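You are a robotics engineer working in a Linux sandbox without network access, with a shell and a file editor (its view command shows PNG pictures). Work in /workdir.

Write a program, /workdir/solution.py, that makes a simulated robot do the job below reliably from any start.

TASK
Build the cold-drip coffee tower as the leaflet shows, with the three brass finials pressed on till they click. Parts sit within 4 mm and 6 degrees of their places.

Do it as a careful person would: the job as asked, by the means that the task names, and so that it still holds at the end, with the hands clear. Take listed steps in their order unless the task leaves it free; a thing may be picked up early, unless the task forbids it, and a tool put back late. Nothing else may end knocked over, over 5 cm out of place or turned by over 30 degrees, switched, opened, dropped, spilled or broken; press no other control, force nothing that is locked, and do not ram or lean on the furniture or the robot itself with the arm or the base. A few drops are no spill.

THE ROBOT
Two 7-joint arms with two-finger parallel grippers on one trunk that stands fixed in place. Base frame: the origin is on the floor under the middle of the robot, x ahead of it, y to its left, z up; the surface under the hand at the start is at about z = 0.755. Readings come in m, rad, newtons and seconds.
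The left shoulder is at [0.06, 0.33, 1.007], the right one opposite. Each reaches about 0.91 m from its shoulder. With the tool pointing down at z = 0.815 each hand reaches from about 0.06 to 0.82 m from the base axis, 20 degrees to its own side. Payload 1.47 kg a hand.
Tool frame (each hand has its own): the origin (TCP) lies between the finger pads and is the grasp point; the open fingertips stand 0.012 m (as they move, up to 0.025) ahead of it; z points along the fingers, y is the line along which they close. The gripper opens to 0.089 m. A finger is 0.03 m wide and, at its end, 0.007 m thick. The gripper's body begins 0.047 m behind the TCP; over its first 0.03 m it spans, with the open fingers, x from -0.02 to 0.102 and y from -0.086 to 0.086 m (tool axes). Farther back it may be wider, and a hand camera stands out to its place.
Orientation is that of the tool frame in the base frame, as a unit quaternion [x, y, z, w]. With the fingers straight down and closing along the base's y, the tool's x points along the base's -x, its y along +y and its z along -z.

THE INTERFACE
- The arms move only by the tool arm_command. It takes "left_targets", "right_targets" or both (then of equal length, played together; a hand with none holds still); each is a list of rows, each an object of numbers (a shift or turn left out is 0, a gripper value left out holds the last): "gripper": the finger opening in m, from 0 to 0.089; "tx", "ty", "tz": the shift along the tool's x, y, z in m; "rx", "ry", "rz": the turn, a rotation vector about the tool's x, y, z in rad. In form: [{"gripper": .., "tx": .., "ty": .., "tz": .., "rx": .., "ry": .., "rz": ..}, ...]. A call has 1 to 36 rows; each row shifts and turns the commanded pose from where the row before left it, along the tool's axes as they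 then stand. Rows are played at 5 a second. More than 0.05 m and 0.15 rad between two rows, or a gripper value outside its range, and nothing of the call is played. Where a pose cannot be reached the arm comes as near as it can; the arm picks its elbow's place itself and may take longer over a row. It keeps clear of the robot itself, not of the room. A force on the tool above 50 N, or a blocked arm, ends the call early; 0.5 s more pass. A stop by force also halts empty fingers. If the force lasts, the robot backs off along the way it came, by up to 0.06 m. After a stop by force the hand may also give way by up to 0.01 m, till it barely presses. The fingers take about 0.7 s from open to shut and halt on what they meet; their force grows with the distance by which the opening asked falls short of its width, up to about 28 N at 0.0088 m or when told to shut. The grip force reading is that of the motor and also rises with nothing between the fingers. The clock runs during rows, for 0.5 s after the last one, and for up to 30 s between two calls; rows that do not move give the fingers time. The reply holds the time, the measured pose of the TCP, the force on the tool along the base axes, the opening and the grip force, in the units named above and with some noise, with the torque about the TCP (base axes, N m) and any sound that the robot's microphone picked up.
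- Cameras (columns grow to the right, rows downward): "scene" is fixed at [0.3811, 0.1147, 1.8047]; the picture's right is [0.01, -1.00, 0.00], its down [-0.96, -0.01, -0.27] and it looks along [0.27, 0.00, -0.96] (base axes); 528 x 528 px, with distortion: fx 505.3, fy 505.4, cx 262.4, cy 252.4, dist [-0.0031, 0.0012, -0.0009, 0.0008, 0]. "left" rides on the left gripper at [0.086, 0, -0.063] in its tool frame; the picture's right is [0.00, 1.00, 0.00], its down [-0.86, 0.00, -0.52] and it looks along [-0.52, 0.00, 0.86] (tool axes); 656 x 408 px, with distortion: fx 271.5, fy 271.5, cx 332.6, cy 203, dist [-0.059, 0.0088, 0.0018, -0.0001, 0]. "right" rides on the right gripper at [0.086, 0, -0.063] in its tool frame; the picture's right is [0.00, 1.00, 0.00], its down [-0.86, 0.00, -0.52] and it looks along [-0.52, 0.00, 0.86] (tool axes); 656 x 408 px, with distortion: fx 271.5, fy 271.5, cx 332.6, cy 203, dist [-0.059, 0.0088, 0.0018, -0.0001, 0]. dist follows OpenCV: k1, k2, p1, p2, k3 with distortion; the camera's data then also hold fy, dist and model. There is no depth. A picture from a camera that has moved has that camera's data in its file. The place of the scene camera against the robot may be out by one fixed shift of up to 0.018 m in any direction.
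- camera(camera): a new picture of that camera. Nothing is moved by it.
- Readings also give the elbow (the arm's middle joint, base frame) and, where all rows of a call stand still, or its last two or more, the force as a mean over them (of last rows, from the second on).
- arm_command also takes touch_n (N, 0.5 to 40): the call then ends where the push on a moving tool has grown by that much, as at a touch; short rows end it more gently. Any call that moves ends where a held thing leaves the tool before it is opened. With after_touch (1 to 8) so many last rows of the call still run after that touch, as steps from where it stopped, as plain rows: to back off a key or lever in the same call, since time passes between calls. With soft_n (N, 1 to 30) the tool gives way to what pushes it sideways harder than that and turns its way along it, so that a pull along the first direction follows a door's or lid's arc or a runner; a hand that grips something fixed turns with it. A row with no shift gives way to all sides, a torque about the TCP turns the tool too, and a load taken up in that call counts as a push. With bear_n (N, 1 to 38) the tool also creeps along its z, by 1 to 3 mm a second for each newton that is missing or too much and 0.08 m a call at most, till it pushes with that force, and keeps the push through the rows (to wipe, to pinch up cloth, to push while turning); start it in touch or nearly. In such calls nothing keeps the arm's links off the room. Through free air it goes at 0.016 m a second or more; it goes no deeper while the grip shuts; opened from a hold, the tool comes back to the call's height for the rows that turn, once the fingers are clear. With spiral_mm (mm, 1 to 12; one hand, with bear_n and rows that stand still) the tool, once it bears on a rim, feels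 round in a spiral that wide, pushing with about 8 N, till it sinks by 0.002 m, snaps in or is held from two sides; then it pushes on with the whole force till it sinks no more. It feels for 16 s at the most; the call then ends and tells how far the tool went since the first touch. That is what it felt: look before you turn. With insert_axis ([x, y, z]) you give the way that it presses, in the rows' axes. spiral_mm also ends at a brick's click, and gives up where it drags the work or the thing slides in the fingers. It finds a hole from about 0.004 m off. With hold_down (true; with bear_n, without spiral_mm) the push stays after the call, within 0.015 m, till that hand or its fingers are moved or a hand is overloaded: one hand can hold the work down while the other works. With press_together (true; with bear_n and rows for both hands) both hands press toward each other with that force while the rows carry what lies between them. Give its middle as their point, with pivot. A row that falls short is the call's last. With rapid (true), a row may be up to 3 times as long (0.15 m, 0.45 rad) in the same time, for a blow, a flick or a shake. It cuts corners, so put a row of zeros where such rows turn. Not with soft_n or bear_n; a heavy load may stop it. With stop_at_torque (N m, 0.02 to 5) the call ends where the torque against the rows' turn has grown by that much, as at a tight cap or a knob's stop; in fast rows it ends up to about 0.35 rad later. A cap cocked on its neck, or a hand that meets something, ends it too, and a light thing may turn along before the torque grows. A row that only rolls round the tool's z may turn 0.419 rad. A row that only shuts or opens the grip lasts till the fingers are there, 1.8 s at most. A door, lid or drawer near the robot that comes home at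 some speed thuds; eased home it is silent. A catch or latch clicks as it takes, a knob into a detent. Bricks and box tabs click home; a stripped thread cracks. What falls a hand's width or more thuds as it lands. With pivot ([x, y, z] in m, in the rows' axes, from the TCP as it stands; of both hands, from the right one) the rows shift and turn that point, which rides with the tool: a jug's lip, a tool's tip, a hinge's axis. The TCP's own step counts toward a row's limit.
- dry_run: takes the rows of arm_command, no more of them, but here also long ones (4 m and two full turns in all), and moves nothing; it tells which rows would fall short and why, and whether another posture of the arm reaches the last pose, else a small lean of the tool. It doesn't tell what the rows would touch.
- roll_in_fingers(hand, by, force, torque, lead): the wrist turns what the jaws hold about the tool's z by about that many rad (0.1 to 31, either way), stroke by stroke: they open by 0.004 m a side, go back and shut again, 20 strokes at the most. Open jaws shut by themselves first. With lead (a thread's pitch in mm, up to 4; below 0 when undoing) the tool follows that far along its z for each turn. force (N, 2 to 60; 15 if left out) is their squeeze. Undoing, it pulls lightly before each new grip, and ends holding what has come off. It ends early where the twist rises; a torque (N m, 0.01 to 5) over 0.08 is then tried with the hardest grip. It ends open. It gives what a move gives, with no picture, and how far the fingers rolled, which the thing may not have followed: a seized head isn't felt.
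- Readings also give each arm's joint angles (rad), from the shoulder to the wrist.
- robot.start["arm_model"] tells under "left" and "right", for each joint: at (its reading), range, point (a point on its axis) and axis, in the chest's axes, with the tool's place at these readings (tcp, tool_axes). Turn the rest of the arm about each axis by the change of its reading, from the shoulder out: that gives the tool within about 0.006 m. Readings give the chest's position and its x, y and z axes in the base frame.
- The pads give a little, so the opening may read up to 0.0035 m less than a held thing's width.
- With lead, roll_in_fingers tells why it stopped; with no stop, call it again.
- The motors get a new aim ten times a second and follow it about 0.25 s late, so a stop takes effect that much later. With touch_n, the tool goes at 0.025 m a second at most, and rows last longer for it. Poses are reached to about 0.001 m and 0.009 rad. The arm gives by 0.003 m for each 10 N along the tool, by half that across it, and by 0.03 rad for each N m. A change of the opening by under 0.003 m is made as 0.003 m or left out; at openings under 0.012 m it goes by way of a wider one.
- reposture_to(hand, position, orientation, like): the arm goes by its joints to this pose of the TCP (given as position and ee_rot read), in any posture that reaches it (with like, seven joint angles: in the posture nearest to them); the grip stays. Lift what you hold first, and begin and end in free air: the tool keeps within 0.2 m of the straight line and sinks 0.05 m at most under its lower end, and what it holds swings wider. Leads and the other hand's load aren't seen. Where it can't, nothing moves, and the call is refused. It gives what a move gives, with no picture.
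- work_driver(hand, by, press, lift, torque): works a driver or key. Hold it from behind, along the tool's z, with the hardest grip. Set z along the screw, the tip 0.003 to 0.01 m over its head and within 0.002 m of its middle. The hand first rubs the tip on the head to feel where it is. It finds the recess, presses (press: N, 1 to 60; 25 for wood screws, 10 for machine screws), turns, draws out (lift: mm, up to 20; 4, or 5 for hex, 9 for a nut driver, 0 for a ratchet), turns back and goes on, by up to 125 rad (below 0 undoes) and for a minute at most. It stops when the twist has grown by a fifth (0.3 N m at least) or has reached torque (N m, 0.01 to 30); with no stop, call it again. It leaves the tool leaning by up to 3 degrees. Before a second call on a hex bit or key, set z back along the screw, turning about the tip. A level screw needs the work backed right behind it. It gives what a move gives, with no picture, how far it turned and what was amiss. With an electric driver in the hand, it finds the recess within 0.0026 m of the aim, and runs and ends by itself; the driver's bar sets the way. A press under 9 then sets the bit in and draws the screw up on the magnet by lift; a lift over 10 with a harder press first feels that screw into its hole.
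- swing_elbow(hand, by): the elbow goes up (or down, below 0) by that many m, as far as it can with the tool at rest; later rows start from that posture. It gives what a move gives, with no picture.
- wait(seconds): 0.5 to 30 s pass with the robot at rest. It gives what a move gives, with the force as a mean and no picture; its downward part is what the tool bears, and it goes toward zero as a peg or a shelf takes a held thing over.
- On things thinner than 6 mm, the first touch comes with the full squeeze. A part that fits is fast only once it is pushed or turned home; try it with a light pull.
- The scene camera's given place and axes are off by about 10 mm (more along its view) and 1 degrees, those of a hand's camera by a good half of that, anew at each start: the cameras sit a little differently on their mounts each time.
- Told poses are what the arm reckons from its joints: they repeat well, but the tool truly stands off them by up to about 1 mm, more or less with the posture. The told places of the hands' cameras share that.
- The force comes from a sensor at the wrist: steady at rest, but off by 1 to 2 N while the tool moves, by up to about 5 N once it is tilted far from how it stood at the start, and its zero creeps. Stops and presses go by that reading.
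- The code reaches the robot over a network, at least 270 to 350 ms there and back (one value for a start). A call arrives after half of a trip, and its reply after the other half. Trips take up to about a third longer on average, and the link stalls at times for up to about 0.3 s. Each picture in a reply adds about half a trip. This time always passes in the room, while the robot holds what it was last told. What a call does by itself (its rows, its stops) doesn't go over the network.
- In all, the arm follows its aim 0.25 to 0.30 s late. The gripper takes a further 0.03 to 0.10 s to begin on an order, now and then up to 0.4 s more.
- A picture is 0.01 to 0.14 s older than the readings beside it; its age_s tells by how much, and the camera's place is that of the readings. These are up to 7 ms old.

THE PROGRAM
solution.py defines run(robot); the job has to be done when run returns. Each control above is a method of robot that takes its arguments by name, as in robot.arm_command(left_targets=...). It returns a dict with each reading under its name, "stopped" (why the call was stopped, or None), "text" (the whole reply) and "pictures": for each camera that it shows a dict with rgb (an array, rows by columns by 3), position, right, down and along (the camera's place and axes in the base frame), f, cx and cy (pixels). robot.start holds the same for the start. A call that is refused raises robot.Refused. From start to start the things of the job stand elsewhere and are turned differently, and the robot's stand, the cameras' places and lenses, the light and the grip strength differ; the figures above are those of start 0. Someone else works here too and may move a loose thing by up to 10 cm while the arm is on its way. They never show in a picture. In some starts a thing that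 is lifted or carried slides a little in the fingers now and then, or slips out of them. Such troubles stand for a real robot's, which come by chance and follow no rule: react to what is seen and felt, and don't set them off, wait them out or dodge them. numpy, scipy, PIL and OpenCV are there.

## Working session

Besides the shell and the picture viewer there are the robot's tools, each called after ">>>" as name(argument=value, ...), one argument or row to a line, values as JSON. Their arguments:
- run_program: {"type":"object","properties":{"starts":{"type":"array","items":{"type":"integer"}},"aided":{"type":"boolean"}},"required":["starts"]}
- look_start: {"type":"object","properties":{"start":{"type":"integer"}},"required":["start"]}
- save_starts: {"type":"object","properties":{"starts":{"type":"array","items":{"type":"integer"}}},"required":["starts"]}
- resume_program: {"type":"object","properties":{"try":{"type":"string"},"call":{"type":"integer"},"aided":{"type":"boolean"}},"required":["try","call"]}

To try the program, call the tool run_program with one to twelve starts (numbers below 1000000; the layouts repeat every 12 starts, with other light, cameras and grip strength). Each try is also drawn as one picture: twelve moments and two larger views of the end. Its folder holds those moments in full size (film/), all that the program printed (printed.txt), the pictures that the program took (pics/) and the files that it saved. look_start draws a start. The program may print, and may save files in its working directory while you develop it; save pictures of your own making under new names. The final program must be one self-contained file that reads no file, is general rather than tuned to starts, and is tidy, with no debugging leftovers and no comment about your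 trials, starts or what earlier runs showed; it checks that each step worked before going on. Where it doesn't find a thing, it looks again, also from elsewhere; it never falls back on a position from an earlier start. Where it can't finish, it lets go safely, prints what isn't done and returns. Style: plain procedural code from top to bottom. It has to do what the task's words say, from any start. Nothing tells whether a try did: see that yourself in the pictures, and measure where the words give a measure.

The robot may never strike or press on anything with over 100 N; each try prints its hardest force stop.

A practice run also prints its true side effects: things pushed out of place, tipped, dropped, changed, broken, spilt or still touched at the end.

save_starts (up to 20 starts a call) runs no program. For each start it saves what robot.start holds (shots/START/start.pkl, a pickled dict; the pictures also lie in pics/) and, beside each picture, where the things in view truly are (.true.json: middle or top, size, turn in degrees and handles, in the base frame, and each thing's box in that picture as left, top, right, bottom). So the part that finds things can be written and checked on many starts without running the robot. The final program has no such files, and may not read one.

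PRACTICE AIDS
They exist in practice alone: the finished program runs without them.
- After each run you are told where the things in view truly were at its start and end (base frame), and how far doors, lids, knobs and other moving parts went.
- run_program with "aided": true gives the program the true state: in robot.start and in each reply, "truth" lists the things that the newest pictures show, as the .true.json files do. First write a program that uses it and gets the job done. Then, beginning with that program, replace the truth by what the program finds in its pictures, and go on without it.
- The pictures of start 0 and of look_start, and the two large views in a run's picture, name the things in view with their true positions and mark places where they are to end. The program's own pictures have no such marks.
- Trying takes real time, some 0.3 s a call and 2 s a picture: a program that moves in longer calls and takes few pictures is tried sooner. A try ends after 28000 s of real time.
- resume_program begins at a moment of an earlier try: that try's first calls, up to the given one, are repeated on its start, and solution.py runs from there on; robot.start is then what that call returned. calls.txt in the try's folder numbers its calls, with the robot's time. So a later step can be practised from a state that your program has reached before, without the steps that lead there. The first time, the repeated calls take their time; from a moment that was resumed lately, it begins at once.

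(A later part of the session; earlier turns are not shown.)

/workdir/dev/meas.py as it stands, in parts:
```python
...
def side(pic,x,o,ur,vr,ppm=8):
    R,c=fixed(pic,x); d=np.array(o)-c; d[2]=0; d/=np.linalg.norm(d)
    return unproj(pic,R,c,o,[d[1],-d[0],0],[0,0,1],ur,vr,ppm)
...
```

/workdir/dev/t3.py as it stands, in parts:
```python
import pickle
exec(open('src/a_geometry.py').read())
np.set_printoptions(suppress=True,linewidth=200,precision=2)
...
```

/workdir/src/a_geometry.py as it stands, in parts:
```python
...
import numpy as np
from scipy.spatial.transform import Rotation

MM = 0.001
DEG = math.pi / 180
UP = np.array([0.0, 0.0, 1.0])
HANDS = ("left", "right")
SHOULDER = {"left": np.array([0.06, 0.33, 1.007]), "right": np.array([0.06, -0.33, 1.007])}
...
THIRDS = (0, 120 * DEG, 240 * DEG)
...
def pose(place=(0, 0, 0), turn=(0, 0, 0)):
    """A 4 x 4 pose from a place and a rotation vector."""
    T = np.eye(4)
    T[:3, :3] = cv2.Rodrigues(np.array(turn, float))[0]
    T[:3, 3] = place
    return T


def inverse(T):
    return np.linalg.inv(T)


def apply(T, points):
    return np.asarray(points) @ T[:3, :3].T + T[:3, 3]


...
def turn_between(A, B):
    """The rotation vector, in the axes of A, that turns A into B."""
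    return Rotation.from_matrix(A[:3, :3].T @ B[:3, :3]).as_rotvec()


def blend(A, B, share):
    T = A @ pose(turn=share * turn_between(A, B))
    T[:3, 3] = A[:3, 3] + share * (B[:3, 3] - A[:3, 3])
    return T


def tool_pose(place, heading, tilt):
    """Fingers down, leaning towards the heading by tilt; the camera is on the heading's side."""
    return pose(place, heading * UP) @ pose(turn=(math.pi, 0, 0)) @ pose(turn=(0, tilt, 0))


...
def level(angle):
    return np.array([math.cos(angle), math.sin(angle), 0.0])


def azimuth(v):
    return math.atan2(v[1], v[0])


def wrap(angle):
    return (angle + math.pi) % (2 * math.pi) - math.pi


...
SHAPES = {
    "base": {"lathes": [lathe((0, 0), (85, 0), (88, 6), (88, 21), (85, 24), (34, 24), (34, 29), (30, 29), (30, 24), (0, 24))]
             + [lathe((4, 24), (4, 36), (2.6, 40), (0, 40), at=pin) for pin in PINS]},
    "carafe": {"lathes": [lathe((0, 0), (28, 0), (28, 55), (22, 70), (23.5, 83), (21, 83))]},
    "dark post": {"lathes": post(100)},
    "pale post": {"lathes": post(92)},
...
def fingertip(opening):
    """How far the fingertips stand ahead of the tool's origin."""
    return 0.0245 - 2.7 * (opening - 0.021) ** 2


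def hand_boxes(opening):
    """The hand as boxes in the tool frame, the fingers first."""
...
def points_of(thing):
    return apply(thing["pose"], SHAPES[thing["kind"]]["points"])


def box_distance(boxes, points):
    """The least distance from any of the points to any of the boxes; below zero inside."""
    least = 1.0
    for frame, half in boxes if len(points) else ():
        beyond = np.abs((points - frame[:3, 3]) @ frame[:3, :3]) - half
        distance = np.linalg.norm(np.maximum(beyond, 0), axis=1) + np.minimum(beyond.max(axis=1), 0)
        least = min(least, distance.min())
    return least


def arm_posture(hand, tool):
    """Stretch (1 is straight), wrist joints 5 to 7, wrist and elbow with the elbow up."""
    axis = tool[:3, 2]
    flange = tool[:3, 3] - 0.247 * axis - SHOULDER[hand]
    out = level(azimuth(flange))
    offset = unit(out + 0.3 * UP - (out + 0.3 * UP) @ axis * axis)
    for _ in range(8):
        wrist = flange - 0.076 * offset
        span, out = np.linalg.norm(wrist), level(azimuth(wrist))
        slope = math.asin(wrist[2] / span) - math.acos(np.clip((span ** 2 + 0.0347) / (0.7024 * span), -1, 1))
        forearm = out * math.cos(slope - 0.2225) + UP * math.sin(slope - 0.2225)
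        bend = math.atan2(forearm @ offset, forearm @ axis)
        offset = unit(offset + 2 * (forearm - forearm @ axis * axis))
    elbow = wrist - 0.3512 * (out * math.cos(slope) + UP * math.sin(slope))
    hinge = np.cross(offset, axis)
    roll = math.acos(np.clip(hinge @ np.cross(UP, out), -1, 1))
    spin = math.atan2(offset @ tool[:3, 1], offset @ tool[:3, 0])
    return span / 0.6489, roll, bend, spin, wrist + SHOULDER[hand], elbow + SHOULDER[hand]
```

View /workdir/v/a.png

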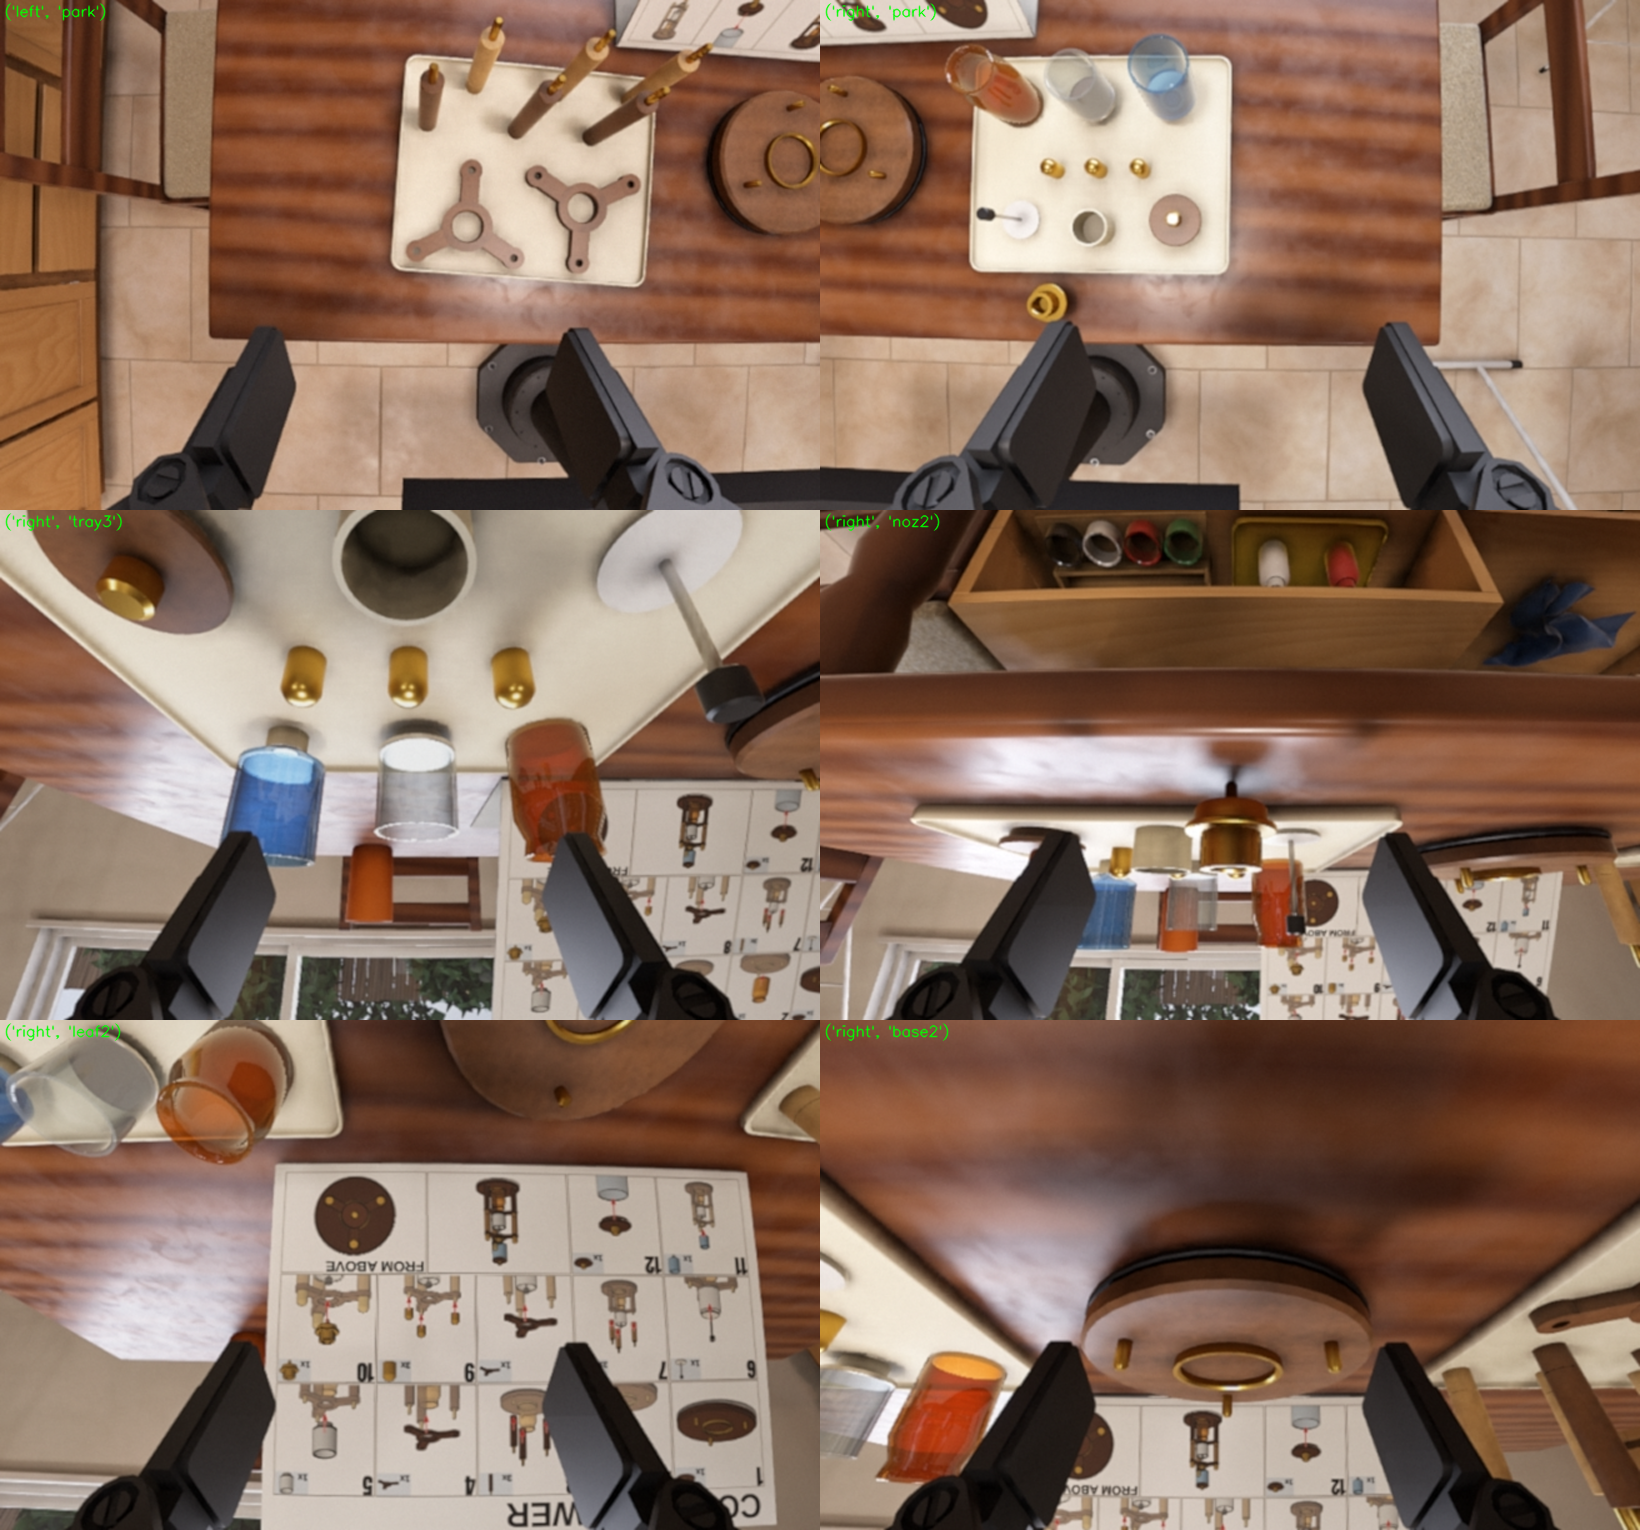

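```bash
cd /workdir; cut -c1-190 runs/004_start2/printed.txt | head -75; head -20 runs/004_start2/calls.txt | cut -c1-200
```

```text
flip left [0.3517 0.6044 1.0511] err [ 0.3 -0.2  0. ] [-0.006  0.004 -2.349] t 2.0 F [0.0, -0.1, -0.2] w 0.0887 0.1 q [-0.62, -0.27, -0.12, 2.08, -0.04, 1.34, 0.07] {}
move left [0.4501 0.4501 1.0503] err [0.1 0.1 0.3] [0.001 0.001 0.004] t 4.4 F [0.1, 0.7, -0.1] w 0.0887 0.1 q [-0.29, -0.61, -0.07, 2.55, 0.21, 0.71, -0.48] {}
flip right [ 0.4367 -0.1541  1.0236] err [-0.2 -0.2 -0.1] [-0.    -0.    -2.467] t 7.1 F [0.1, 0.0, -0.3] w 0.0887 0.0 q [1.02, -0.25, -0.53, 2.1, -0.13, 1.26, -0.13] {}
move right [ 0.451  -0.4499  1.05  ] err [1.  0.1 0. ] [-0.002  0.001  0.006] t 9.6 F [-0.3, 0.1, -0.4] w 0.0887 0.1 q [0.51, -0.84, -0.73, 2.52, -0.6, 0.82, 0.12] {}
move right [ 0.5009 -0.2992  1.0008] err [0.9 0.8 0.8] [-0.001  0.001  0.002] t 12.0 F [0.0, -0.3, -0.4] w 0.0887 0.1 q [0.63, -0.51, -0.54, 2.56, -0.59, 0.55, 0.51] {}
still right [ 0.5006 -0.2997  1.0009] err [0.6 0.3 0.9] [-0.001 -0.002  0.004] t 13.1 F [-0.2, -0.2, -0.5] w 0.0887 0.1 q [0.63, -0.52, -0.55, 2.56, -0.59, 0.55, 0.51] {}
still right [ 0.5006 -0.2997  1.0009] err [0.6 0.3 0.9] [-0.001 -0.002  0.004] t 14.1 F [-0.2, -0.3, -0.5] w 0.0887 0.0 q [0.63, -0.52, -0.55, 2.56, -0.59, 0.55, 0.51] {}
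still right [ 0.5006 -0.2997  1.0009] err [0.6 0.3 0.9] [-0.001 -0.002  0.004] t 15.1 F [-0.1, -0.3, -0.5] w 0.0887 0.0 q [0.63, -0.52, -0.55, 2.56, -0.59, 0.55, 0.51] {}
ty.5 right [ 0.5006 -0.2997  1.0009] err [0.6 0.3 0.9] [-0.001 -0.002  0.004] t 16.1 F [-0.1, -0.2, -0.6] w 0.0887 0.0 q [0.63, -0.52, -0.55, 2.56, -0.59, 0.55, 0.51] {}
ty.5 right [ 0.5005 -0.3012  1.0007] err [ 0.5 -1.2  0.7] [-0.001 -0.002  0.004] t 17.2 F [-0.2, -0.2, -0.6] w 0.0887 0.1 q [0.63, -0.52, -0.55, 2.56, -0.59, 0.55, 0.51] {}
ty.5 right [ 0.5005 -0.3011  1.0008] err [ 0.5 -1.1  0.8] [-0.001 -0.002  0.004] t 18.2 F [-0.2, -0.1, -0.5] w 0.0887 0.1 q [0.63, -0.52, -0.55, 2.56, -0.59, 0.55, 0.51] {}
ty.5 right [ 0.5012 -0.3021  1.0009] err [ 1.2 -2.1  0.9] [-0.001 -0.002  0.004] t 19.2 F [-0.2, 0.0, -0.4] w 0.0887 0.1 q [0.63, -0.52, -0.55, 2.56, -0.59, 0.55, 0.5] {}
ty-.5 right [ 0.5007 -0.3011  1.0008] err [ 0.7 -1.1  0.8] [-0.001 -0.002  0.004] t 20.2 F [-0.2, -0.3, -0.5] w 0.0887 0.1 q [0.63, -0.52, -0.55, 2.56, -0.59, 0.55, 0.51] {}
ty-.5 right [ 0.5007 -0.3011  1.0009] err [ 0.7 -1.1  0.9] [-0.001 -0.002  0.004] t 21.3 F [-0.3, -0.3, -0.4] w 0.0887 0.1 q [0.63, -0.52, -0.55, 2.56, -0.59, 0.55, 0.51] {}
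ty-.5 right [ 0.5007 -0.3011  1.0009] err [ 0.7 -1.1  0.9] [-0.001 -0.002  0.004] t 22.3 F [-0.3, -0.3, -0.3] w 0.0887 0.1 q [0.63, -0.52, -0.55, 2.56, -0.59, 0.55, 0.51] {}
ty-.5 right [ 0.5009 -0.2998  1.0007] err [0.9 0.2 0.7] [-0.001 -0.002  0.004] t 23.3 F [-0.1, -0.5, -0.2] w 0.0887 0.1 q [0.63, -0.52, -0.54, 2.56, -0.59, 0.55, 0.51] {}
ry right [ 0.5008 -0.2999  1.0006] err [0.8 0.1 0.6] [-0.001 -0.002  0.004] t 24.3 F [0.0, -0.5, -0.3] w 0.0887 0.1 q [0.63, -0.52, -0.54, 2.56, -0.59, 0.55, 0.51] {}
ry right [ 0.5008 -0.2999  1.0007] err [0.8 0.1 0.7] [ 0.005 -0.01  -0.005] t 25.4 F [0.0, -0.3, -0.1] w 0.0887 0.0 q [0.62, -0.52, -0.54, 2.57, -0.6, 0.54, 0.52] {}
ry right [ 0.5007 -0.3     1.0007] err [0.7 0.  0.7] [-0.    -0.014 -0.006] t 26.4 F [-0.2, -0.4, -0.2] w 0.0887 0.2 q [0.62, -0.52, -0.53, 2.57, -0.61, 0.53, 0.53] {}
ry- right [ 0.5007 -0.2998  1.0006] err [0.7 0.2 0.6] [-0.    -0.014 -0.006] t 27.4 F [-0.1, -0.2, -0.2] w 0.0887 0.0 q [0.62, -0.52, -0.53, 2.57, -0.61, 0.53, 0.53] {}
ry- right [ 0.5007 -0.2998  1.0006] err [0.7 0.2 0.6] [ 0.005 -0.008 -0.005] t 28.4 F [0.0, -0.2, -0.5] w 0.0887 0.1 q [0.62, -0.52, -0.54, 2.57, -0.6, 0.54, 0.52] {}
ry- right [ 0.5008 -0.2997  1.0007] err [0.8 0.3 0.7] [-0.001 -0.002 -0.004] t 29.4 F [-0.2, -0.3, -0.2] w 0.0887 0.0 q [0.63, -0.52, -0.54, 2.56, -0.59, 0.55, 0.52] {}
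move right [ 0.45   -0.4505  1.0493] err [ 0.  -0.5 -0.7] [ 0.002 -0.    -0.001] t 31.4 F [-0.1, -0.2, -0.5] w 0.0887 0.0 q [0.5, -0.84, -0.73, 2.52, -0.6, 0.81, 0.13] {}
move left [0.5694 0.0262 0.977 ] err [-1.7 -1.5  0.3] [-0.006 -0.006 -0.003] t 34.5 F [-0.2, 0.4, 0.1] w 0.0887 0.2 q [0.03, 0.11, 0.51, 2.12, -0.12, 0.38, 0.09] {}
move left [0.6161 0.0112 0.9611] err [-0.3  0.5  0.2] [0.004 0.002 0.001] t 37.4 F [0.1, 0.5, -0.2] w 0.0887 0.0 q [0.35, 0.49, 0.31, 1.47, -0.41, 1.08, 1.12] {}
move left [ 0.6082 -0.0033  0.9617] err [0.4 0.6 0.8] [-0.001 -0.003 -0.001] t 41.5 F [0.1, -0.1, 0.0] w 0.0887 0.1 q [-0.11, 0.6, 0.8, 1.48, -0.26, 1.04, -0.75] {}
move left [0.4914 0.075  0.9317] err [ 0.1  0.1 -0. ] [ 0.006  0.004 -0.   ] t 44.7 F [0.0, 0.7, 0.3] w 0.0887 0.0 q [-0.74, 0.47, 1.47, 2.72, 0.52, -0.85, -0.7] {}
move left [0.5311 0.014  0.9295] err [ 0.9 -0.4 -0.5] [-0.001 -0.004  0.   ] t 47.2 F [-0.1, 1.0, -0.1] w 0.0887 0.1 q [0.12, 0.58, 0.99, 1.95, 1.56, -0.98, -1.24] {}
move left [0.5619 0.0707 0.9299] err [-1.1  0.8 -0.1] [-0.004 -0.001  0.001] t 50.1 F [0.1, 0.3, -0.1] w 0.0887 0.0 q [-0.34, 0.14, 0.82, 2.25, 1.24, 0.29, -1.66] {}
move left [0.571  0.0276 0.9302] err [ 0.1 -0.2  0.2] [ 0.    -0.     0.003] t 52.5 F [-0.1, 0.6, 0.3] w 0.0887 0.0 q [0.35, 0.18, 0.18, 2.17, -0.1, 0.26, 0.08] {}
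move left [0.6044 0.0068 0.9292] err [-0.2 -1.  -0.8] [-0.001  0.002 -0.005] t 54.6 F [0.0, 0.3, 0.0] w 0.0887 0.1 q [0.38, 0.46, 0.19, 1.59, -0.1, 0.92, 0.06] {}
move left [0.6051 0.0059 0.9311] err [ 0.4 -0.1  1.1] [-0.001 -0.     0.   ] t 57.8 F [0.3, 0.0, -0.1] w 0.0887 0.0 q [0.64, 0.55, -0.07, 1.41, -0.14, 1.13, 1.33] {}
move left [0.6067 0.0093 0.9295] err [ 0.4  0.7 -0.5] [-0.003 -0.     0.002] t 62.9 F [-0.1, -0.5, -0.1] w 0.0887 0.1 q [0.18, 0.58, 0.4, 1.41, -0.06, 1.12, -1.22] {}
move left [0.5053 0.007  1.    ] err [-0.7  0.   0. ] [ 0.005 -0.002 -0.   ] t 66.4 F [0.1, 0.5, -0.1] w 0.0887 0.1 q [0.24, -0.08, 0.39, 2.24, -0.07, 0.43, 0.16] {}
move left [0.4496 0.4499 1.0508] err [-0.4 -0.1  0.8] [0.001 0.001 0.002] t 69.4 F [0.2, 0.2, -0.1] w 0.0887 0.0 q [-0.07, -0.64, -0.26, 2.55, 0.01, 0.7, -0.33] {}
move right [ 0.5705 -0.0127  0.9776] err [-1.   1.6  0.9] [0.006 0.003 0.006] t 72.6 F [-0.3, 0.0, -0.2] w 0.0887 0.1 q [1.16, 0.15, -0.62, 2.08, 0.21, 0.4, -0.15] {}
move right [0.6073 0.0161 0.9606] err [-0.3 -1.8 -0.3] [-0.001  0.001 -0.003] t 75.5 F [-0.3, -0.4, -0.2] w 0.0887 0.1 q [0.8, 0.53, -0.41, 1.43, 0.47, 1.11, -1.15] {}
move right [0.6164 0.0036 0.961 ] err [-0.1  0.1  0.1] [ 0.003 -0.005  0.002] t 79.5 F [0.0, -0.4, -0.1] w 0.0887 0.1 q [1.23, 0.66, -0.87, 1.44, 0.34, 1.07, 0.7] {}
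move right [ 0.4926 -0.0621  0.932 ] err [0.  0.9 0.3] [-0.004  0.002 -0.001] t 82.8 F [-0.3, -0.5, -0.5] w 0.0887 0.1 q [1.71, 0.28, -1.27, 2.72, -0.32, -0.77, 0.42] {}
move right [ 0.5641 -0.0574  0.9302] err [-0.1 -0.7  0.2] [ 0.002 -0.002 -0.001] t 85.1 F [-0.5, -0.5, -0.1] w 0.0887 0.0 q [0.86, 0.53, -0.84, 1.92, -1.63, -0.9, 1.26] {}
move right [ 0.5305 -0.0017  0.9297] err [ 0.2  0.2 -0.3] [0.001 0.004 0.001] t 88.0 F [-0.4, -0.7, -0.5] w 0.0887 0.1 q [1.77, 0.97, -1.57, 1.88, -1.95, -0.63, 2.86] {}
move right [ 0.5721 -0.0153  0.9304] err [ 0.8 -0.9  0.4] [-0.001 -0.002 -0.001] t 90.3 F [-0.6, -0.7, -0.4] w 0.0887 0.1 q [1.24, 0.83, -1.24, 1.54, -1.95, -0.94, 2.33] {}
move right [ 0.5916 -0.0018  0.9299] err [-13.   -7.9  -0.1] [ 0.062 -0.106 -0.002] t 92.3 F [-0.1, -0.3, -0.4] w 0.0887 0.1 q [0.78, 1.27, -1.54, 0.55, -1.67, -1.52, 2.82] {'right hand out 
move right [ 0.5915 -0.0013  0.9303] err [-14.8  -6.7   0.3] [ 0.122 -0.052 -1.15 ] t 93.8 F [-0.3, -0.8, -0.4] w 0.0887 0.1 q [0.77, 1.27, -1.52, 0.53, -1.66, -1.53, 2.75] {'right hand out 
move right [ 0.5907 -0.0022  0.9301] err [-14.  -10.2   0.1] [-0.011 -0.124  1.226] t 95.2 F [-0.3, -0.2, -0.2] w 0.0887 0.0 q [0.75, 1.28, -1.56, 0.48, -1.64, -1.54, 2.84] {'right hand out 
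move right [0.5056 0.0076 1.0002] err [-0.4  0.6  0.2] [ 0.001 -0.004 -0.006] t 97.6 F [-0.3, -0.1, -0.3] w 0.0887 0.0 q [1.53, 1.06, -1.75, 1.64, -1.73, -1.29, 2.38] {}
move right [0.4549 0.0067 0.7895] err [-1.1 -0.3 -0.5] [ 0.001  0.002 -0.002] t 100.0 F [-0.2, -0.4, -0.2] w 0.0887 0.1 q [1.29, 1.34, -1.36, 1.34, -1.84, -1.43, 2.59] {}
move right [0.4569 0.0068 0.7679] err [ 0.9 -0.2  7.9] [ 0.002  0.001 -0.002] t 103.8 F [-0.4, -0.5, 0.6] w 0.0887 0.1 q [1.28, 1.37, -1.34, 1.33, -1.82, -1.4, 2.59] {'stopped': "stopped in 
move right [0.4556 0.0078 0.7895] err [-0.4  0.8 -0.5] [0.001 0.002 0.006] t 105.5 F [0.2, -0.5, -0.3] w 0.07 0.1 q [1.28, 1.34, -1.36, 1.32, -1.85, -1.43, 2.59] {}
move right [0.4567 0.0073 0.7741] err [ 0.7  0.3 14.1] [0.    0.    0.002] t 108.8 F [-0.3, 0.0, 0.2] w 0.07 0.1 q [1.28, 1.36, -1.34, 1.33, -1.84, -1.4, 2.59] {'stopped': "stopped in row 10
move right [0.4553 0.0061 0.7898] err [-0.7 -0.9 -0.2] [0.    0.    0.002] t 110.4 F [0.0, -0.5, -0.1] w 0.056 0.0 q [1.29, 1.33, -1.35, 1.34, -1.86, -1.42, 2.59] {}
move right [0.4563 0.0066 0.7773] err [ 0.3 -0.4 17.3] [0.    0.    0.002] t 113.4 F [-0.2, -0.5, 0.7] w 0.056 0.0 q [1.28, 1.35, -1.34, 1.33, -1.85, -1.4, 2.59] {'stopped': "stopped in row 
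move right [0.4554 0.0076 0.79  ] err [-0.6  0.6  0. ] [0.    0.    0.002] t 115.0 F [0.0, -0.2, 0.0] w 0.04 0.0 q [1.29, 1.33, -1.35, 1.33, -1.86, -1.42, 2.59] {}
move right [0.4559 0.0071 0.7796] err [-0.1  0.1 19.6] [0.    0.    0.002] t 117.8 F [-0.1, -0.3, 0.5] w 0.04 0.0 q [1.28, 1.34, -1.34, 1.33, -1.85, -1.4, 2.59] {'stopped': "stopped in row 7
move right [0.4556 0.0069 0.79  ] err [-0.4 -0.1  0. ] [ 0.     0.    -0.006] t 119.4 F [-0.4, -0.3, -0.4] w 0.028 0.1 q [1.29, 1.33, -1.35, 1.33, -1.86, -1.42, 2.6] {}
move right [0.4558 0.0066 0.7804] err [-0.2 -0.4 20.4] [ 0.     0.    -0.006] t 122.1 F [-0.3, -0.5, 0.4] w 0.028 0.1 q [1.28, 1.34, -1.34, 1.33, -1.86, -1.4, 2.6] {'stopped': "stopped in ro
move right [0.4562 0.0072 0.7896] err [ 0.2  0.2 -0.4] [0.    0.    0.002] t 123.7 F [-0.3, -0.2, -0.3] w 0.018 0.0 q [1.28, 1.33, -1.34, 1.32, -1.87, -1.42, 2.6] {}
move right [0.4566 0.0073 0.7805] err [ 0.6  0.3 20.5] [0.    0.    0.002] t 126.4 F [-0.2, -0.6, 0.5] w 0.018 0.0 q [1.28, 1.34, -1.33, 1.32, -1.86, -1.4, 2.59] {'stopped': "stopped in row 
move right [0.4559 0.007  0.7901] err [-0.1  0.   0.1] [0.    0.    0.002] t 128.0 F [-0.2, -0.4, -0.2] w 0.0 22.7 q [1.28, 1.32, -1.34, 1.33, -1.87, -1.42, 2.6] {}
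move right [0.4554 0.0072 0.7797] err [-0.6  0.2 19.7] [0.    0.    0.002] t 130.9 F [-0.1, -0.5, 0.3] w 0.0 22.5 q [1.28, 1.34, -1.33, 1.33, -1.86, -1.4, 2.59] {'stopped': "stopped in row 8
move right [0.456  0.0065 0.7948] err [ 0.  -0.5 -0.2] [-0.001 -0.001  0.   ] t 132.7 F [-0.2, -0.4, -0.2] w 0.018 0.1 q [1.51, 1.19, -1.38, 1.77, -1.73, -1.13, 2.35] {}
move right [0.4559 0.007  0.7835] err [-0.1  0.  23.5] [-0.002  0.001  0.   ] t 135.1 F [-0.4, -0.4, 0.5] w 0.018 0.1 q [1.5, 1.2, -1.35, 1.78, -1.71, -1.11, 2.34] {'stopped': "stopped in ro
move right [0.4564 0.0072 0.795 ] err [0.4 0.2 0. ] [ 0.002 -0.001 -0.005] t 136.9 F [-0.3, -0.4, 0.0] w 0.018 0.1 q [1.69, 1.07, -1.38, 2.16, -1.38, -0.88, 1.96] {}
move right [0.4559 0.0069 0.7848] err [-0.1 -0.1 24.8] [ 0.002 -0.001 -0.005] t 139.2 F [-0.4, -0.5, -0.2] w 0.018 0.1 q [1.68, 1.08, -1.35, 2.17, -1.34, -0.87, 1.93] {'stopped': "stopped in
move right [0.4557 0.0064 0.795 ] err [-0.3 -0.6  0. ] [-0.005  0.001  0.002] t 141.0 F [-0.6, -0.4, -0.3] w 0.018 0.0 q [1.83, 1.19, -1.35, 2.44, -0.78, -0.95, 1.56] {}
move right [0.4566 0.0068 0.7839] err [ 0.6 -0.2 23.9] [-0.005  0.001  0.002] t 143.4 F [-0.8, -0.5, 0.4] w 0.018 0.0 q [1.82, 1.23, -1.32, 2.44, -0.74, -0.97, 1.56] {'stopped': "stopped in 
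move right [0.4546 0.0072 0.9494] err [-1.4  0.2 -0.6] [ 0.003 -0.004  0.003] t 145.2 F [-0.4, -0.5, -0.2] w 0.0887 0.0 q [1.79, 0.91, -1.67, 1.95, -1.83, -1.02, 2.3] {}
move right [ 0.4499 -0.45    1.0507] err [-0.1  0.   0.7] [-0.001  0.003 -0.002] t 148.4 F [-0.2, -0.3, -0.5] w 0.0887 0.1 q [1.31, 0.44, -2.14, 2.06, -2.27, -1.08, 2.0] {}
move left [0.4744 0.1188 1.1039] err [-0.3 -0.1  0.3] [ 0.003  0.003 -0.002] t 152.0 F [-0.1, 0.4, 0.3] w 0.0887 0.0 q [1.67, -1.63, -1.34, 2.64, 0.3, 0.13, -1.67] {}
move right [ 0.5126 -0.0889  1.0321] err [ -7.4 -38.9   2.1] [ 0.009 -0.053 -0.023] t 155.1 F [-0.2, 0.2, -0.2] w 0.0887 0.0 q [0.83, 0.87, -1.02, 0.82, -2.42, -1.66, 3.06] {'right hand out 
grip 0.020 right [ 0.5127 -0.089   1.0321] err [ 0.1 -0.1  0. ] [0. 0. 0.] t 157.6 F [-0.3, 0.0, -0.2] w 0.0195 0.1 q [0.83, 0.87, -1.02, 0.82, -2.42, -1.66, 3.06] {}
move right [ 0.5139 -0.075   1.0309] err [ -6.1 -25.    0.9] [ 0.04  -0.03  -0.996] t 159.9 F [0.0, -0.3, 0.4] w 0.0195 0.0 q [0.55, 0.85, -0.14, 0.59, -3.04, -1.65, 2.78] {'right hand out o
grip 0.056 right [ 0.5129 -0.0758  1.031 ] err [-1.  -0.8  0.1] [0.001 0.003 0.002] t 162.2 F [0.0, -0.3, 0.0] w 0.0555 0.1 q [0.55, 0.84, -0.14, 0.61, -3.04, -1.65, 2.78] {}
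grip 0.089 right [ 0.5129 -0.0758  1.031 ] err [0. 0. 0.] [0. 0. 0.] t 164.4 F [0.0, -0.3, 0.0] w 0.0887 0.0 q [0.55, 0.84, -0.14, 0.61, -3.04, -1.65, 2.78] {}
move right [ 0.5131 -0.0729  1.0306] err [ -6.9 -22.9   0.6] [-0.034 -0.044  1.879] t 166.3 F [-0.2, -0.1, 0.0] w 0.0887 0.0 q [0.57, 0.87, -0.21, 0.57, -2.99, -1.66, 3.03] {'right hand out 
1 2.0 s arm_command
2 4.4 s arm_command
3 4.7 s camera
4 7.1 s arm_command
5 9.6 s arm_command
6 9.8 s camera
7 10.3 s camera
8 12.0 s arm_command
9 13.1 s arm_command
10 14.1 s arm_command
11 15.1 s arm_command
12 16.1 s arm_command
13 17.2 s arm_command
14 18.2 s arm_command
15 19.2 s arm_command
16 20.2 s arm_command
17 21.3 s arm_command
18 22.3 s arm_command
19 23.3 s arm_command
20 24.3 s arm_command
```

```bash
cd /workdir; python - <<'E'
import re
s=open('src/a_geometry.py').read()
s=s.replace('''def tool_pose(place, heading, tilt):
    """Fingers down, leaning towards the heading by tilt; the camera is on the heading's side."""
    return pose(place, heading * UP) @ pose(turn=(math.pi, 0, 0)) @ pose(turn=(0, tilt, 0))
''','''def tool_pose(stance):
    """A stance is x, y, z, heading and tilt: the fingers point down and lean to the heading, the camera's side."""
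    return pose(stance[:3], stance[3] * UP) @ pose(turn=(math.pi, 0, 0)) @ pose(turn=(0, stance[4], 0))


def raised(stance, by):
    return stance + np.array([0, 0, by, 0, 0])
''')
s=s.replace("from scipy.spatial.transform import Rotation","from scipy.spatial import cKDTree\nfrom scipy.spatial.transform import Rotation")
s=s[:s.index('def box_distance')]+'''def box_distance(boxes, points):
    """The least distance from any of the points to any of the boxes; below zero inside."""
    least = 1.0
    for frame, half in boxes if len(points) else ():
        beyond = np.abs((points - frame[:3, 3]) @ frame[:3, :3]) - half
        distance = np.linalg.norm(np.maximum(beyond, 0), axis=1) + np.minimum(beyond.max(axis=1), 0)
        least = min(least, distance.min())
    return least


'''+s[s.index('def arm_posture'):]
open('src/a_geometry.py','w').write(s)
E
cat > src/b_motion.py <<'E'


# ---------------------------------------------------------------- moving

RIG = {}
THINGS = []
PARK = {"left": np.array([0.45, 0.45, 1.05, 0, 25 * DEG]), "right": np.array([0.45, -0.45, 1.05, 0, 25 * DEG])}
PARK_JOINTS = {"left": [-0.35, -0.55, 0, 2.45, 0.15, 0.8, -0.4], "right": [-0.35, -0.55, 0, 2.45, 0.15, 0.8, -0.4]}
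STILL = {"tz": 0.0}


def reading(hand, name):
    return RIG["now"][hand + "_" + name]


def tool(hand):
    return pose(reading(hand, "position"), Rotation.from_quat(reading(hand, "ee_rot")).as_rotvec())


def stance_of(T):
    return np.array([*T[:3, 3], wrap(azimuth(T[:3, 1]) + math.pi / 2), math.atan2(T[2, 0], -T[2, 2])])


def along(stances, step, swing):
    """The stances on the way through the given ones, at most a step and a swing apart."""
    way = []
    for a, b in zip(stances, stances[1:]):
        count = math.ceil(max(np.linalg.norm((b - a)[:3]) / step, np.linalg.norm((b - a)[3:]) / swing, 1e-6))
        way += list(np.linspace(a, b, count + 1)[1:])
    return way


def play(hand, rows, **options):
    """Plays rows; tells whether they ran to their end."""
    for first in range(0, len(rows), 36):
        RIG["now"] = RIG["robot"].arm_command(**{hand + "_targets": rows[first:first + 36]}, **options)
        if RIG["now"]["stopped"]:
            RIG[hand]["aim"] = tool(hand)
            return False
    return True


def glide(hand, stances, step=0.035, settle=2, opening=None, **options):
    """Moves through the stances in straight lines; tells whether nothing stopped it."""
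    aim, rows = RIG[hand]["aim"], []
    for stance in along([stance_of(aim), *stances], step, 0.13):
        goal = tool_pose(stance)
        change = [*(inverse(aim) @ goal)[:3, 3], *turn_between(aim, goal)]
        rows.append(dict(zip(("tx", "ty", "tz", "rx", "ry", "rz"), map(float, change))))
        aim = goal
    if opening is not None:
        rows[0]["gripper"] = float(opening)
    if not play(hand, rows + [STILL] * settle, **options):
        return False
    astray = np.linalg.norm(aim[:3, 3] - tool(hand)[:3, 3]) > 0.004
    RIG[hand]["aim"] = blend(aim, tool(hand), 1 if astray else 0 if options else 0.3)
    return True


def set_fingers(hand, opening):
    play(hand, [{"gripper": float(np.clip(opening, 0, 0.089))}, STILL])


def reposture(hand):
    """Takes the parked stance with the elbow up and the wrist straight."""
    place = tool_pose(PARK[hand])
    RIG["now"] = RIG["robot"].reposture_to(hand=hand, position=place[:3, 3].tolist(), like=PARK_JOINTS[hand],
                                           orientation=Rotation.from_matrix(place[:3, :3]).as_quat().tolist())
    RIG[hand]["aim"] = tool(hand)


# ---------------------------------------------------------------- planning

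def obstacles(*without):
    return np.vstack([points_of(thing) for thing in THINGS if not any(thing is other for other in without)])


def strain(hand, stance):
    """How awkward a stance is for the arm: 0 is easy, above 1 it is out of the question."""
    stretch, roll, bend, spin = arm_posture(hand, tool_pose(stance))[:4]
    return max(0, (stretch - 0.88) / 0.095, (roll - 0.9) / 0.7, (0.65 - bend) / 0.4, (abs(spin) - 1.7) / 0.9)


def room(hand, stance, boxes, points):
    """The least distance of hand and forearm from the points."""
    T = tool_pose(stance)
    near = apply(inverse(T), points)
    near = near[(np.abs(near[:, :2] - (0.03, 0)) < 0.13).all(axis=1) & (near[:, 2] < 0.07)]
    wrist, elbow = arm_posture(hand, T)[4:]
    share = np.clip((points - wrist) @ (elbow - wrist) / 0.123, 0, 1)
    forearm = np.linalg.norm(points - wrist - share[:, None] * (elbow - wrist), axis=1).min() - 0.075
    return min(box_distance(boxes, near), forearm, 0.04)


def route(hand, goal, opening, load=None):
    """Stances that lead to the goal on a low, clear way; the load is the thing in the hand."""
    start, boxes, points = stance_of(RIG[hand]["aim"]), hand_boxes(opening), obstacles(load)
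    tree = cKDTree(points)
    carried = apply(load["grip"], SHAPES[load["kind"]]["points"]) if load else np.zeros((1, 3))

    def margin(stance):
        gap = tree.query(apply(tool_pose(stance), carried), distance_upper_bound=0.04)[0].min()
        return min(gap, room(hand, stance, boxes, points))

    ends = [(stance, margin(stance), strain(hand, stance)) for stance in (start, goal)]
    ways = [[goal]]
    for height in np.arange(min(start[2], goal[2]), max(start[2], goal[2], 1.0) + 0.2, 0.025):
        first, last = (raised(stance, max(0, height - stance[2])) for stance in (start, goal))
        ways.append([first, last, goal])
        for back, upright in ((0.0, 0.4), (0.1, 1), (0.1, 0.4), (0.18, 0.4)):
            middle = (first + last) / 2 * (1, 1, 1, 1, upright) - (back, 0, 0, 0, 0)
            ways.append([first, middle, last, goal])
    best = (math.inf, None)
    for length, way in sorted(((len(along([start, *way], 0.01, 0.04)), way) for way in ways), key=lambda pair: pair[0]):
        cost = length * 0.01
        for stance in along([start, *way], 0.02, 0.12):
            if cost >= best[0]:
                break
            wanted = min(0.025, *(gap + 0.15 * np.linalg.norm((stance - end)[:2]) for end, gap, _ in ends))
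            allowed = max(0.9, *(awkward for _, _, awkward in ends))
            cost = max(cost, length * 0.01 + 150 * (wanted - 0.002 - margin(stance)) + 5 * max(0, strain(hand, stance) - allowed),
                       length * 0.01 + 5 * (strain(hand, stance) - allowed))
        if cost < best[0]:
            best = (cost, way)
    return best[1]


def travel(hand, goal, opening=None, load=None):
    width = max(reading(hand, "width"), opening or 0)
    return glide(hand, route(hand, goal, width, load), opening=opening, settle=3)


def park(hand):
    travel(hand, PARK[hand])
    if np.abs(np.subtract(reading(hand, "joint angles"), PARK_JOINTS[hand])).max() > 0.45:
        reposture(hand)


# Width where the fingers take a part, lowest height for a fingertip, and the middle of the contact; in mm.
GRIPS = {"carafe": (56, 26, 43), "dark post": (22, 68, 86), "pale post": (22, 60, 78), "bracket": (20, 1.5, 6.5),
         "chamber": (52, 30, 48), "filter": (12.6, 50, 60), "finial": (19, 3, 11), "nozzle": (26.4, 27, 35),
         "reservoir": (56, 38, 56), "lid": (16, 14, 21)}


def grasp(kind, place, heading, tilt):
    """The stance that takes an upright part whose foot is at the place; a bracket is taken by the arm behind its hub."""
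    width, floor, middle = np.array(GRIPS[kind]) * MM
    rise = middle - floor
    ahead = (min(rise / math.tan(max(tilt, 1e-6)), 0.031 / math.cos(tilt) - rise * math.tan(tilt)) - rise * math.tan(tilt)) / 2
    corner = place + floor * UP - level(heading) * (ahead if kind != "bracket" else 0.0425 + 0.0155 * math.cos(tilt) - 0.026 * math.sin(tilt) / 2 * 0)
    axes = tool_pose([0, 0, 0, heading, tilt])[:3, :3]
    return np.array([*(corner + axes @ (0.0155, 0, -fingertip(width))), heading, tilt])


def best_grasp(hand, kind, at, tilt, lift, spare, points):
    """The cost and stance of the best way to hold a part at a pose, coming down from lift above it."""
    boxes = hand_boxes(GRIPS[kind][0] * MM + 2 * spare)
    out = azimuth(at[:3, 3] - SHOULDER[hand])
    if kind == "bracket":
        headings = [wrap(azimuth(at[:3, 0]) + third + math.pi) for third in THIRDS]
    else:
        headings = out + np.arange(-120, 121, 10) * DEG
    choices = []
    for heading in headings:
        stance = grasp(kind, at[:3, 3], heading, tilt)
        awkward = max(strain(hand, stance), strain(hand, raised(stance, lift)))
        choices.append((awkward ** 2 + 20 * max(0, awkward - 1) + 0.1 * (heading - out) ** 2, stance))
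    best = (math.inf, None)
    for cost, stance in sorted(choices, key=lambda pair: pair[0]):
        if cost < best[0]:
            gap = min(room(hand, raised(stance, up), boxes, points) for up in (0, 0.02, 0.045, max(lift, 0.07)))
            cost += (max(0, 0.018 - gap) / 0.012) ** 2 + 3000 * max(0, 0.002 - gap)
            best = min(best, (cost, stance), key=lambda pair: pair[0])
    return best


def plan_transfer(part, seat, lift):
    """The hand, and its stances at the part and at the seat."""
    kind, points, best = part["kind"], obstacles(part), (math.inf,)
    for hand in HANDS:
        for tilt in np.arange(0, 61, 6) * DEG:
            cost = 0.8 * (tilt - 15 * DEG) ** 2 + (0 if (hand == "left") == (part["pose"][1, 3] > seat[1, 3]) else 0.5)
            if cost >= best[0]:
                continue
            placing, place = best_grasp(hand, kind, seat, tilt, lift, 0.004, points)
            if cost + placing >= best[0]:
                continue
            picking, pick = best_grasp(hand, kind, part["pose"], tilt, 0.07, 0.009, points)
            best = min(best, (cost + placing + picking, hand, pick, place), key=lambda plan: plan[0])
    return best
E
cat > dev/common.py <<'E'
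import sys,pickle,json,glob,time,math
import numpy as np
np.set_printoptions(suppress=True,linewidth=200,precision=4)
def load(*names):
    g={}
    exec(compile(''.join(open('/workdir/'+n).read() for n in names),'built','exec'),g)
    return g
E
cat > dev/truthlib.py <<'E'


NAMES = {"tower base": "base", "dark post": "dark post", "pale post": "pale post", "tower bracket": "bracket", "amber carafe": "carafe",
         "coffee chamber": "chamber", "ceramic filter": "filter", "drip nozzle": "nozzle", "water reservoir": "reservoir",
         "reservoir lid": "lid", "brass finial": "finial"}


def from_truth(t):
    kind = NAMES[t["name"]]
    c = np.array(t["centre"], float)
    yaw = (t["yaw"] + 90) * DEG
    T = pose((c[0], c[1], t["foot_top_z"][0]), yaw * UP)
    if kind == "bracket":
        T[:3, 3] -= 0.01625 * level(yaw)
    return {"kind": kind, "pose": T, "tilt": t["tilt"], "centre": c}


def world_from_truth(truth):
    things = [from_truth(t) for t in truth if t["name"] in NAMES]
    return things
E
python - <<'E'
import sys; sys.path.insert(0,'dev')
from common import *
for s in range(12):
    t=json.load(open(f'shots/{s}/pics/000_scene.true.json'))['things']
    from collections import Counter
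    print(s,len(t),Counter(x['name'] for x in t).most_common(4))
E
```

```text
0 16 [('dark post', 3), ('pale post', 3), ('tower bracket', 2), ('tower base', 1)]
1 16 [('dark post', 3), ('pale post', 3), ('tower bracket', 2), ('tower base', 1)]
2 16 [('dark post', 3), ('pale post', 3), ('tower bracket', 2), ('tower base', 1)]
3 16 [('dark post', 3), ('pale post', 3), ('tower bracket', 2), ('tower base', 1)]
4 16 [('dark post', 3), ('pale post', 3), ('tower bracket', 2), ('tower base', 1)]
5 16 [('dark post', 3), ('pale post', 3), ('tower bracket', 2), ('tower base', 1)]
6 16 [('dark post', 3), ('pale post', 3), ('tower bracket', 2), ('tower base', 1)]
7 16 [('dark post', 3), ('pale post', 3), ('tower bracket', 2), ('tower base', 1)]
8 16 [('dark post', 3), ('pale post', 3), ('tower bracket', 2), ('tower base', 1)]
9 16 [('dark post', 3), ('pale post', 3), ('tower bracket', 2), ('tower base', 1)]
10 16 [('dark post', 3), ('pale post', 3), ('tower bracket', 2), ('tower base', 1)]
11 16 [('dark post', 3), ('pale post', 3), ('tower bracket', 2), ('tower base', 1)]
```

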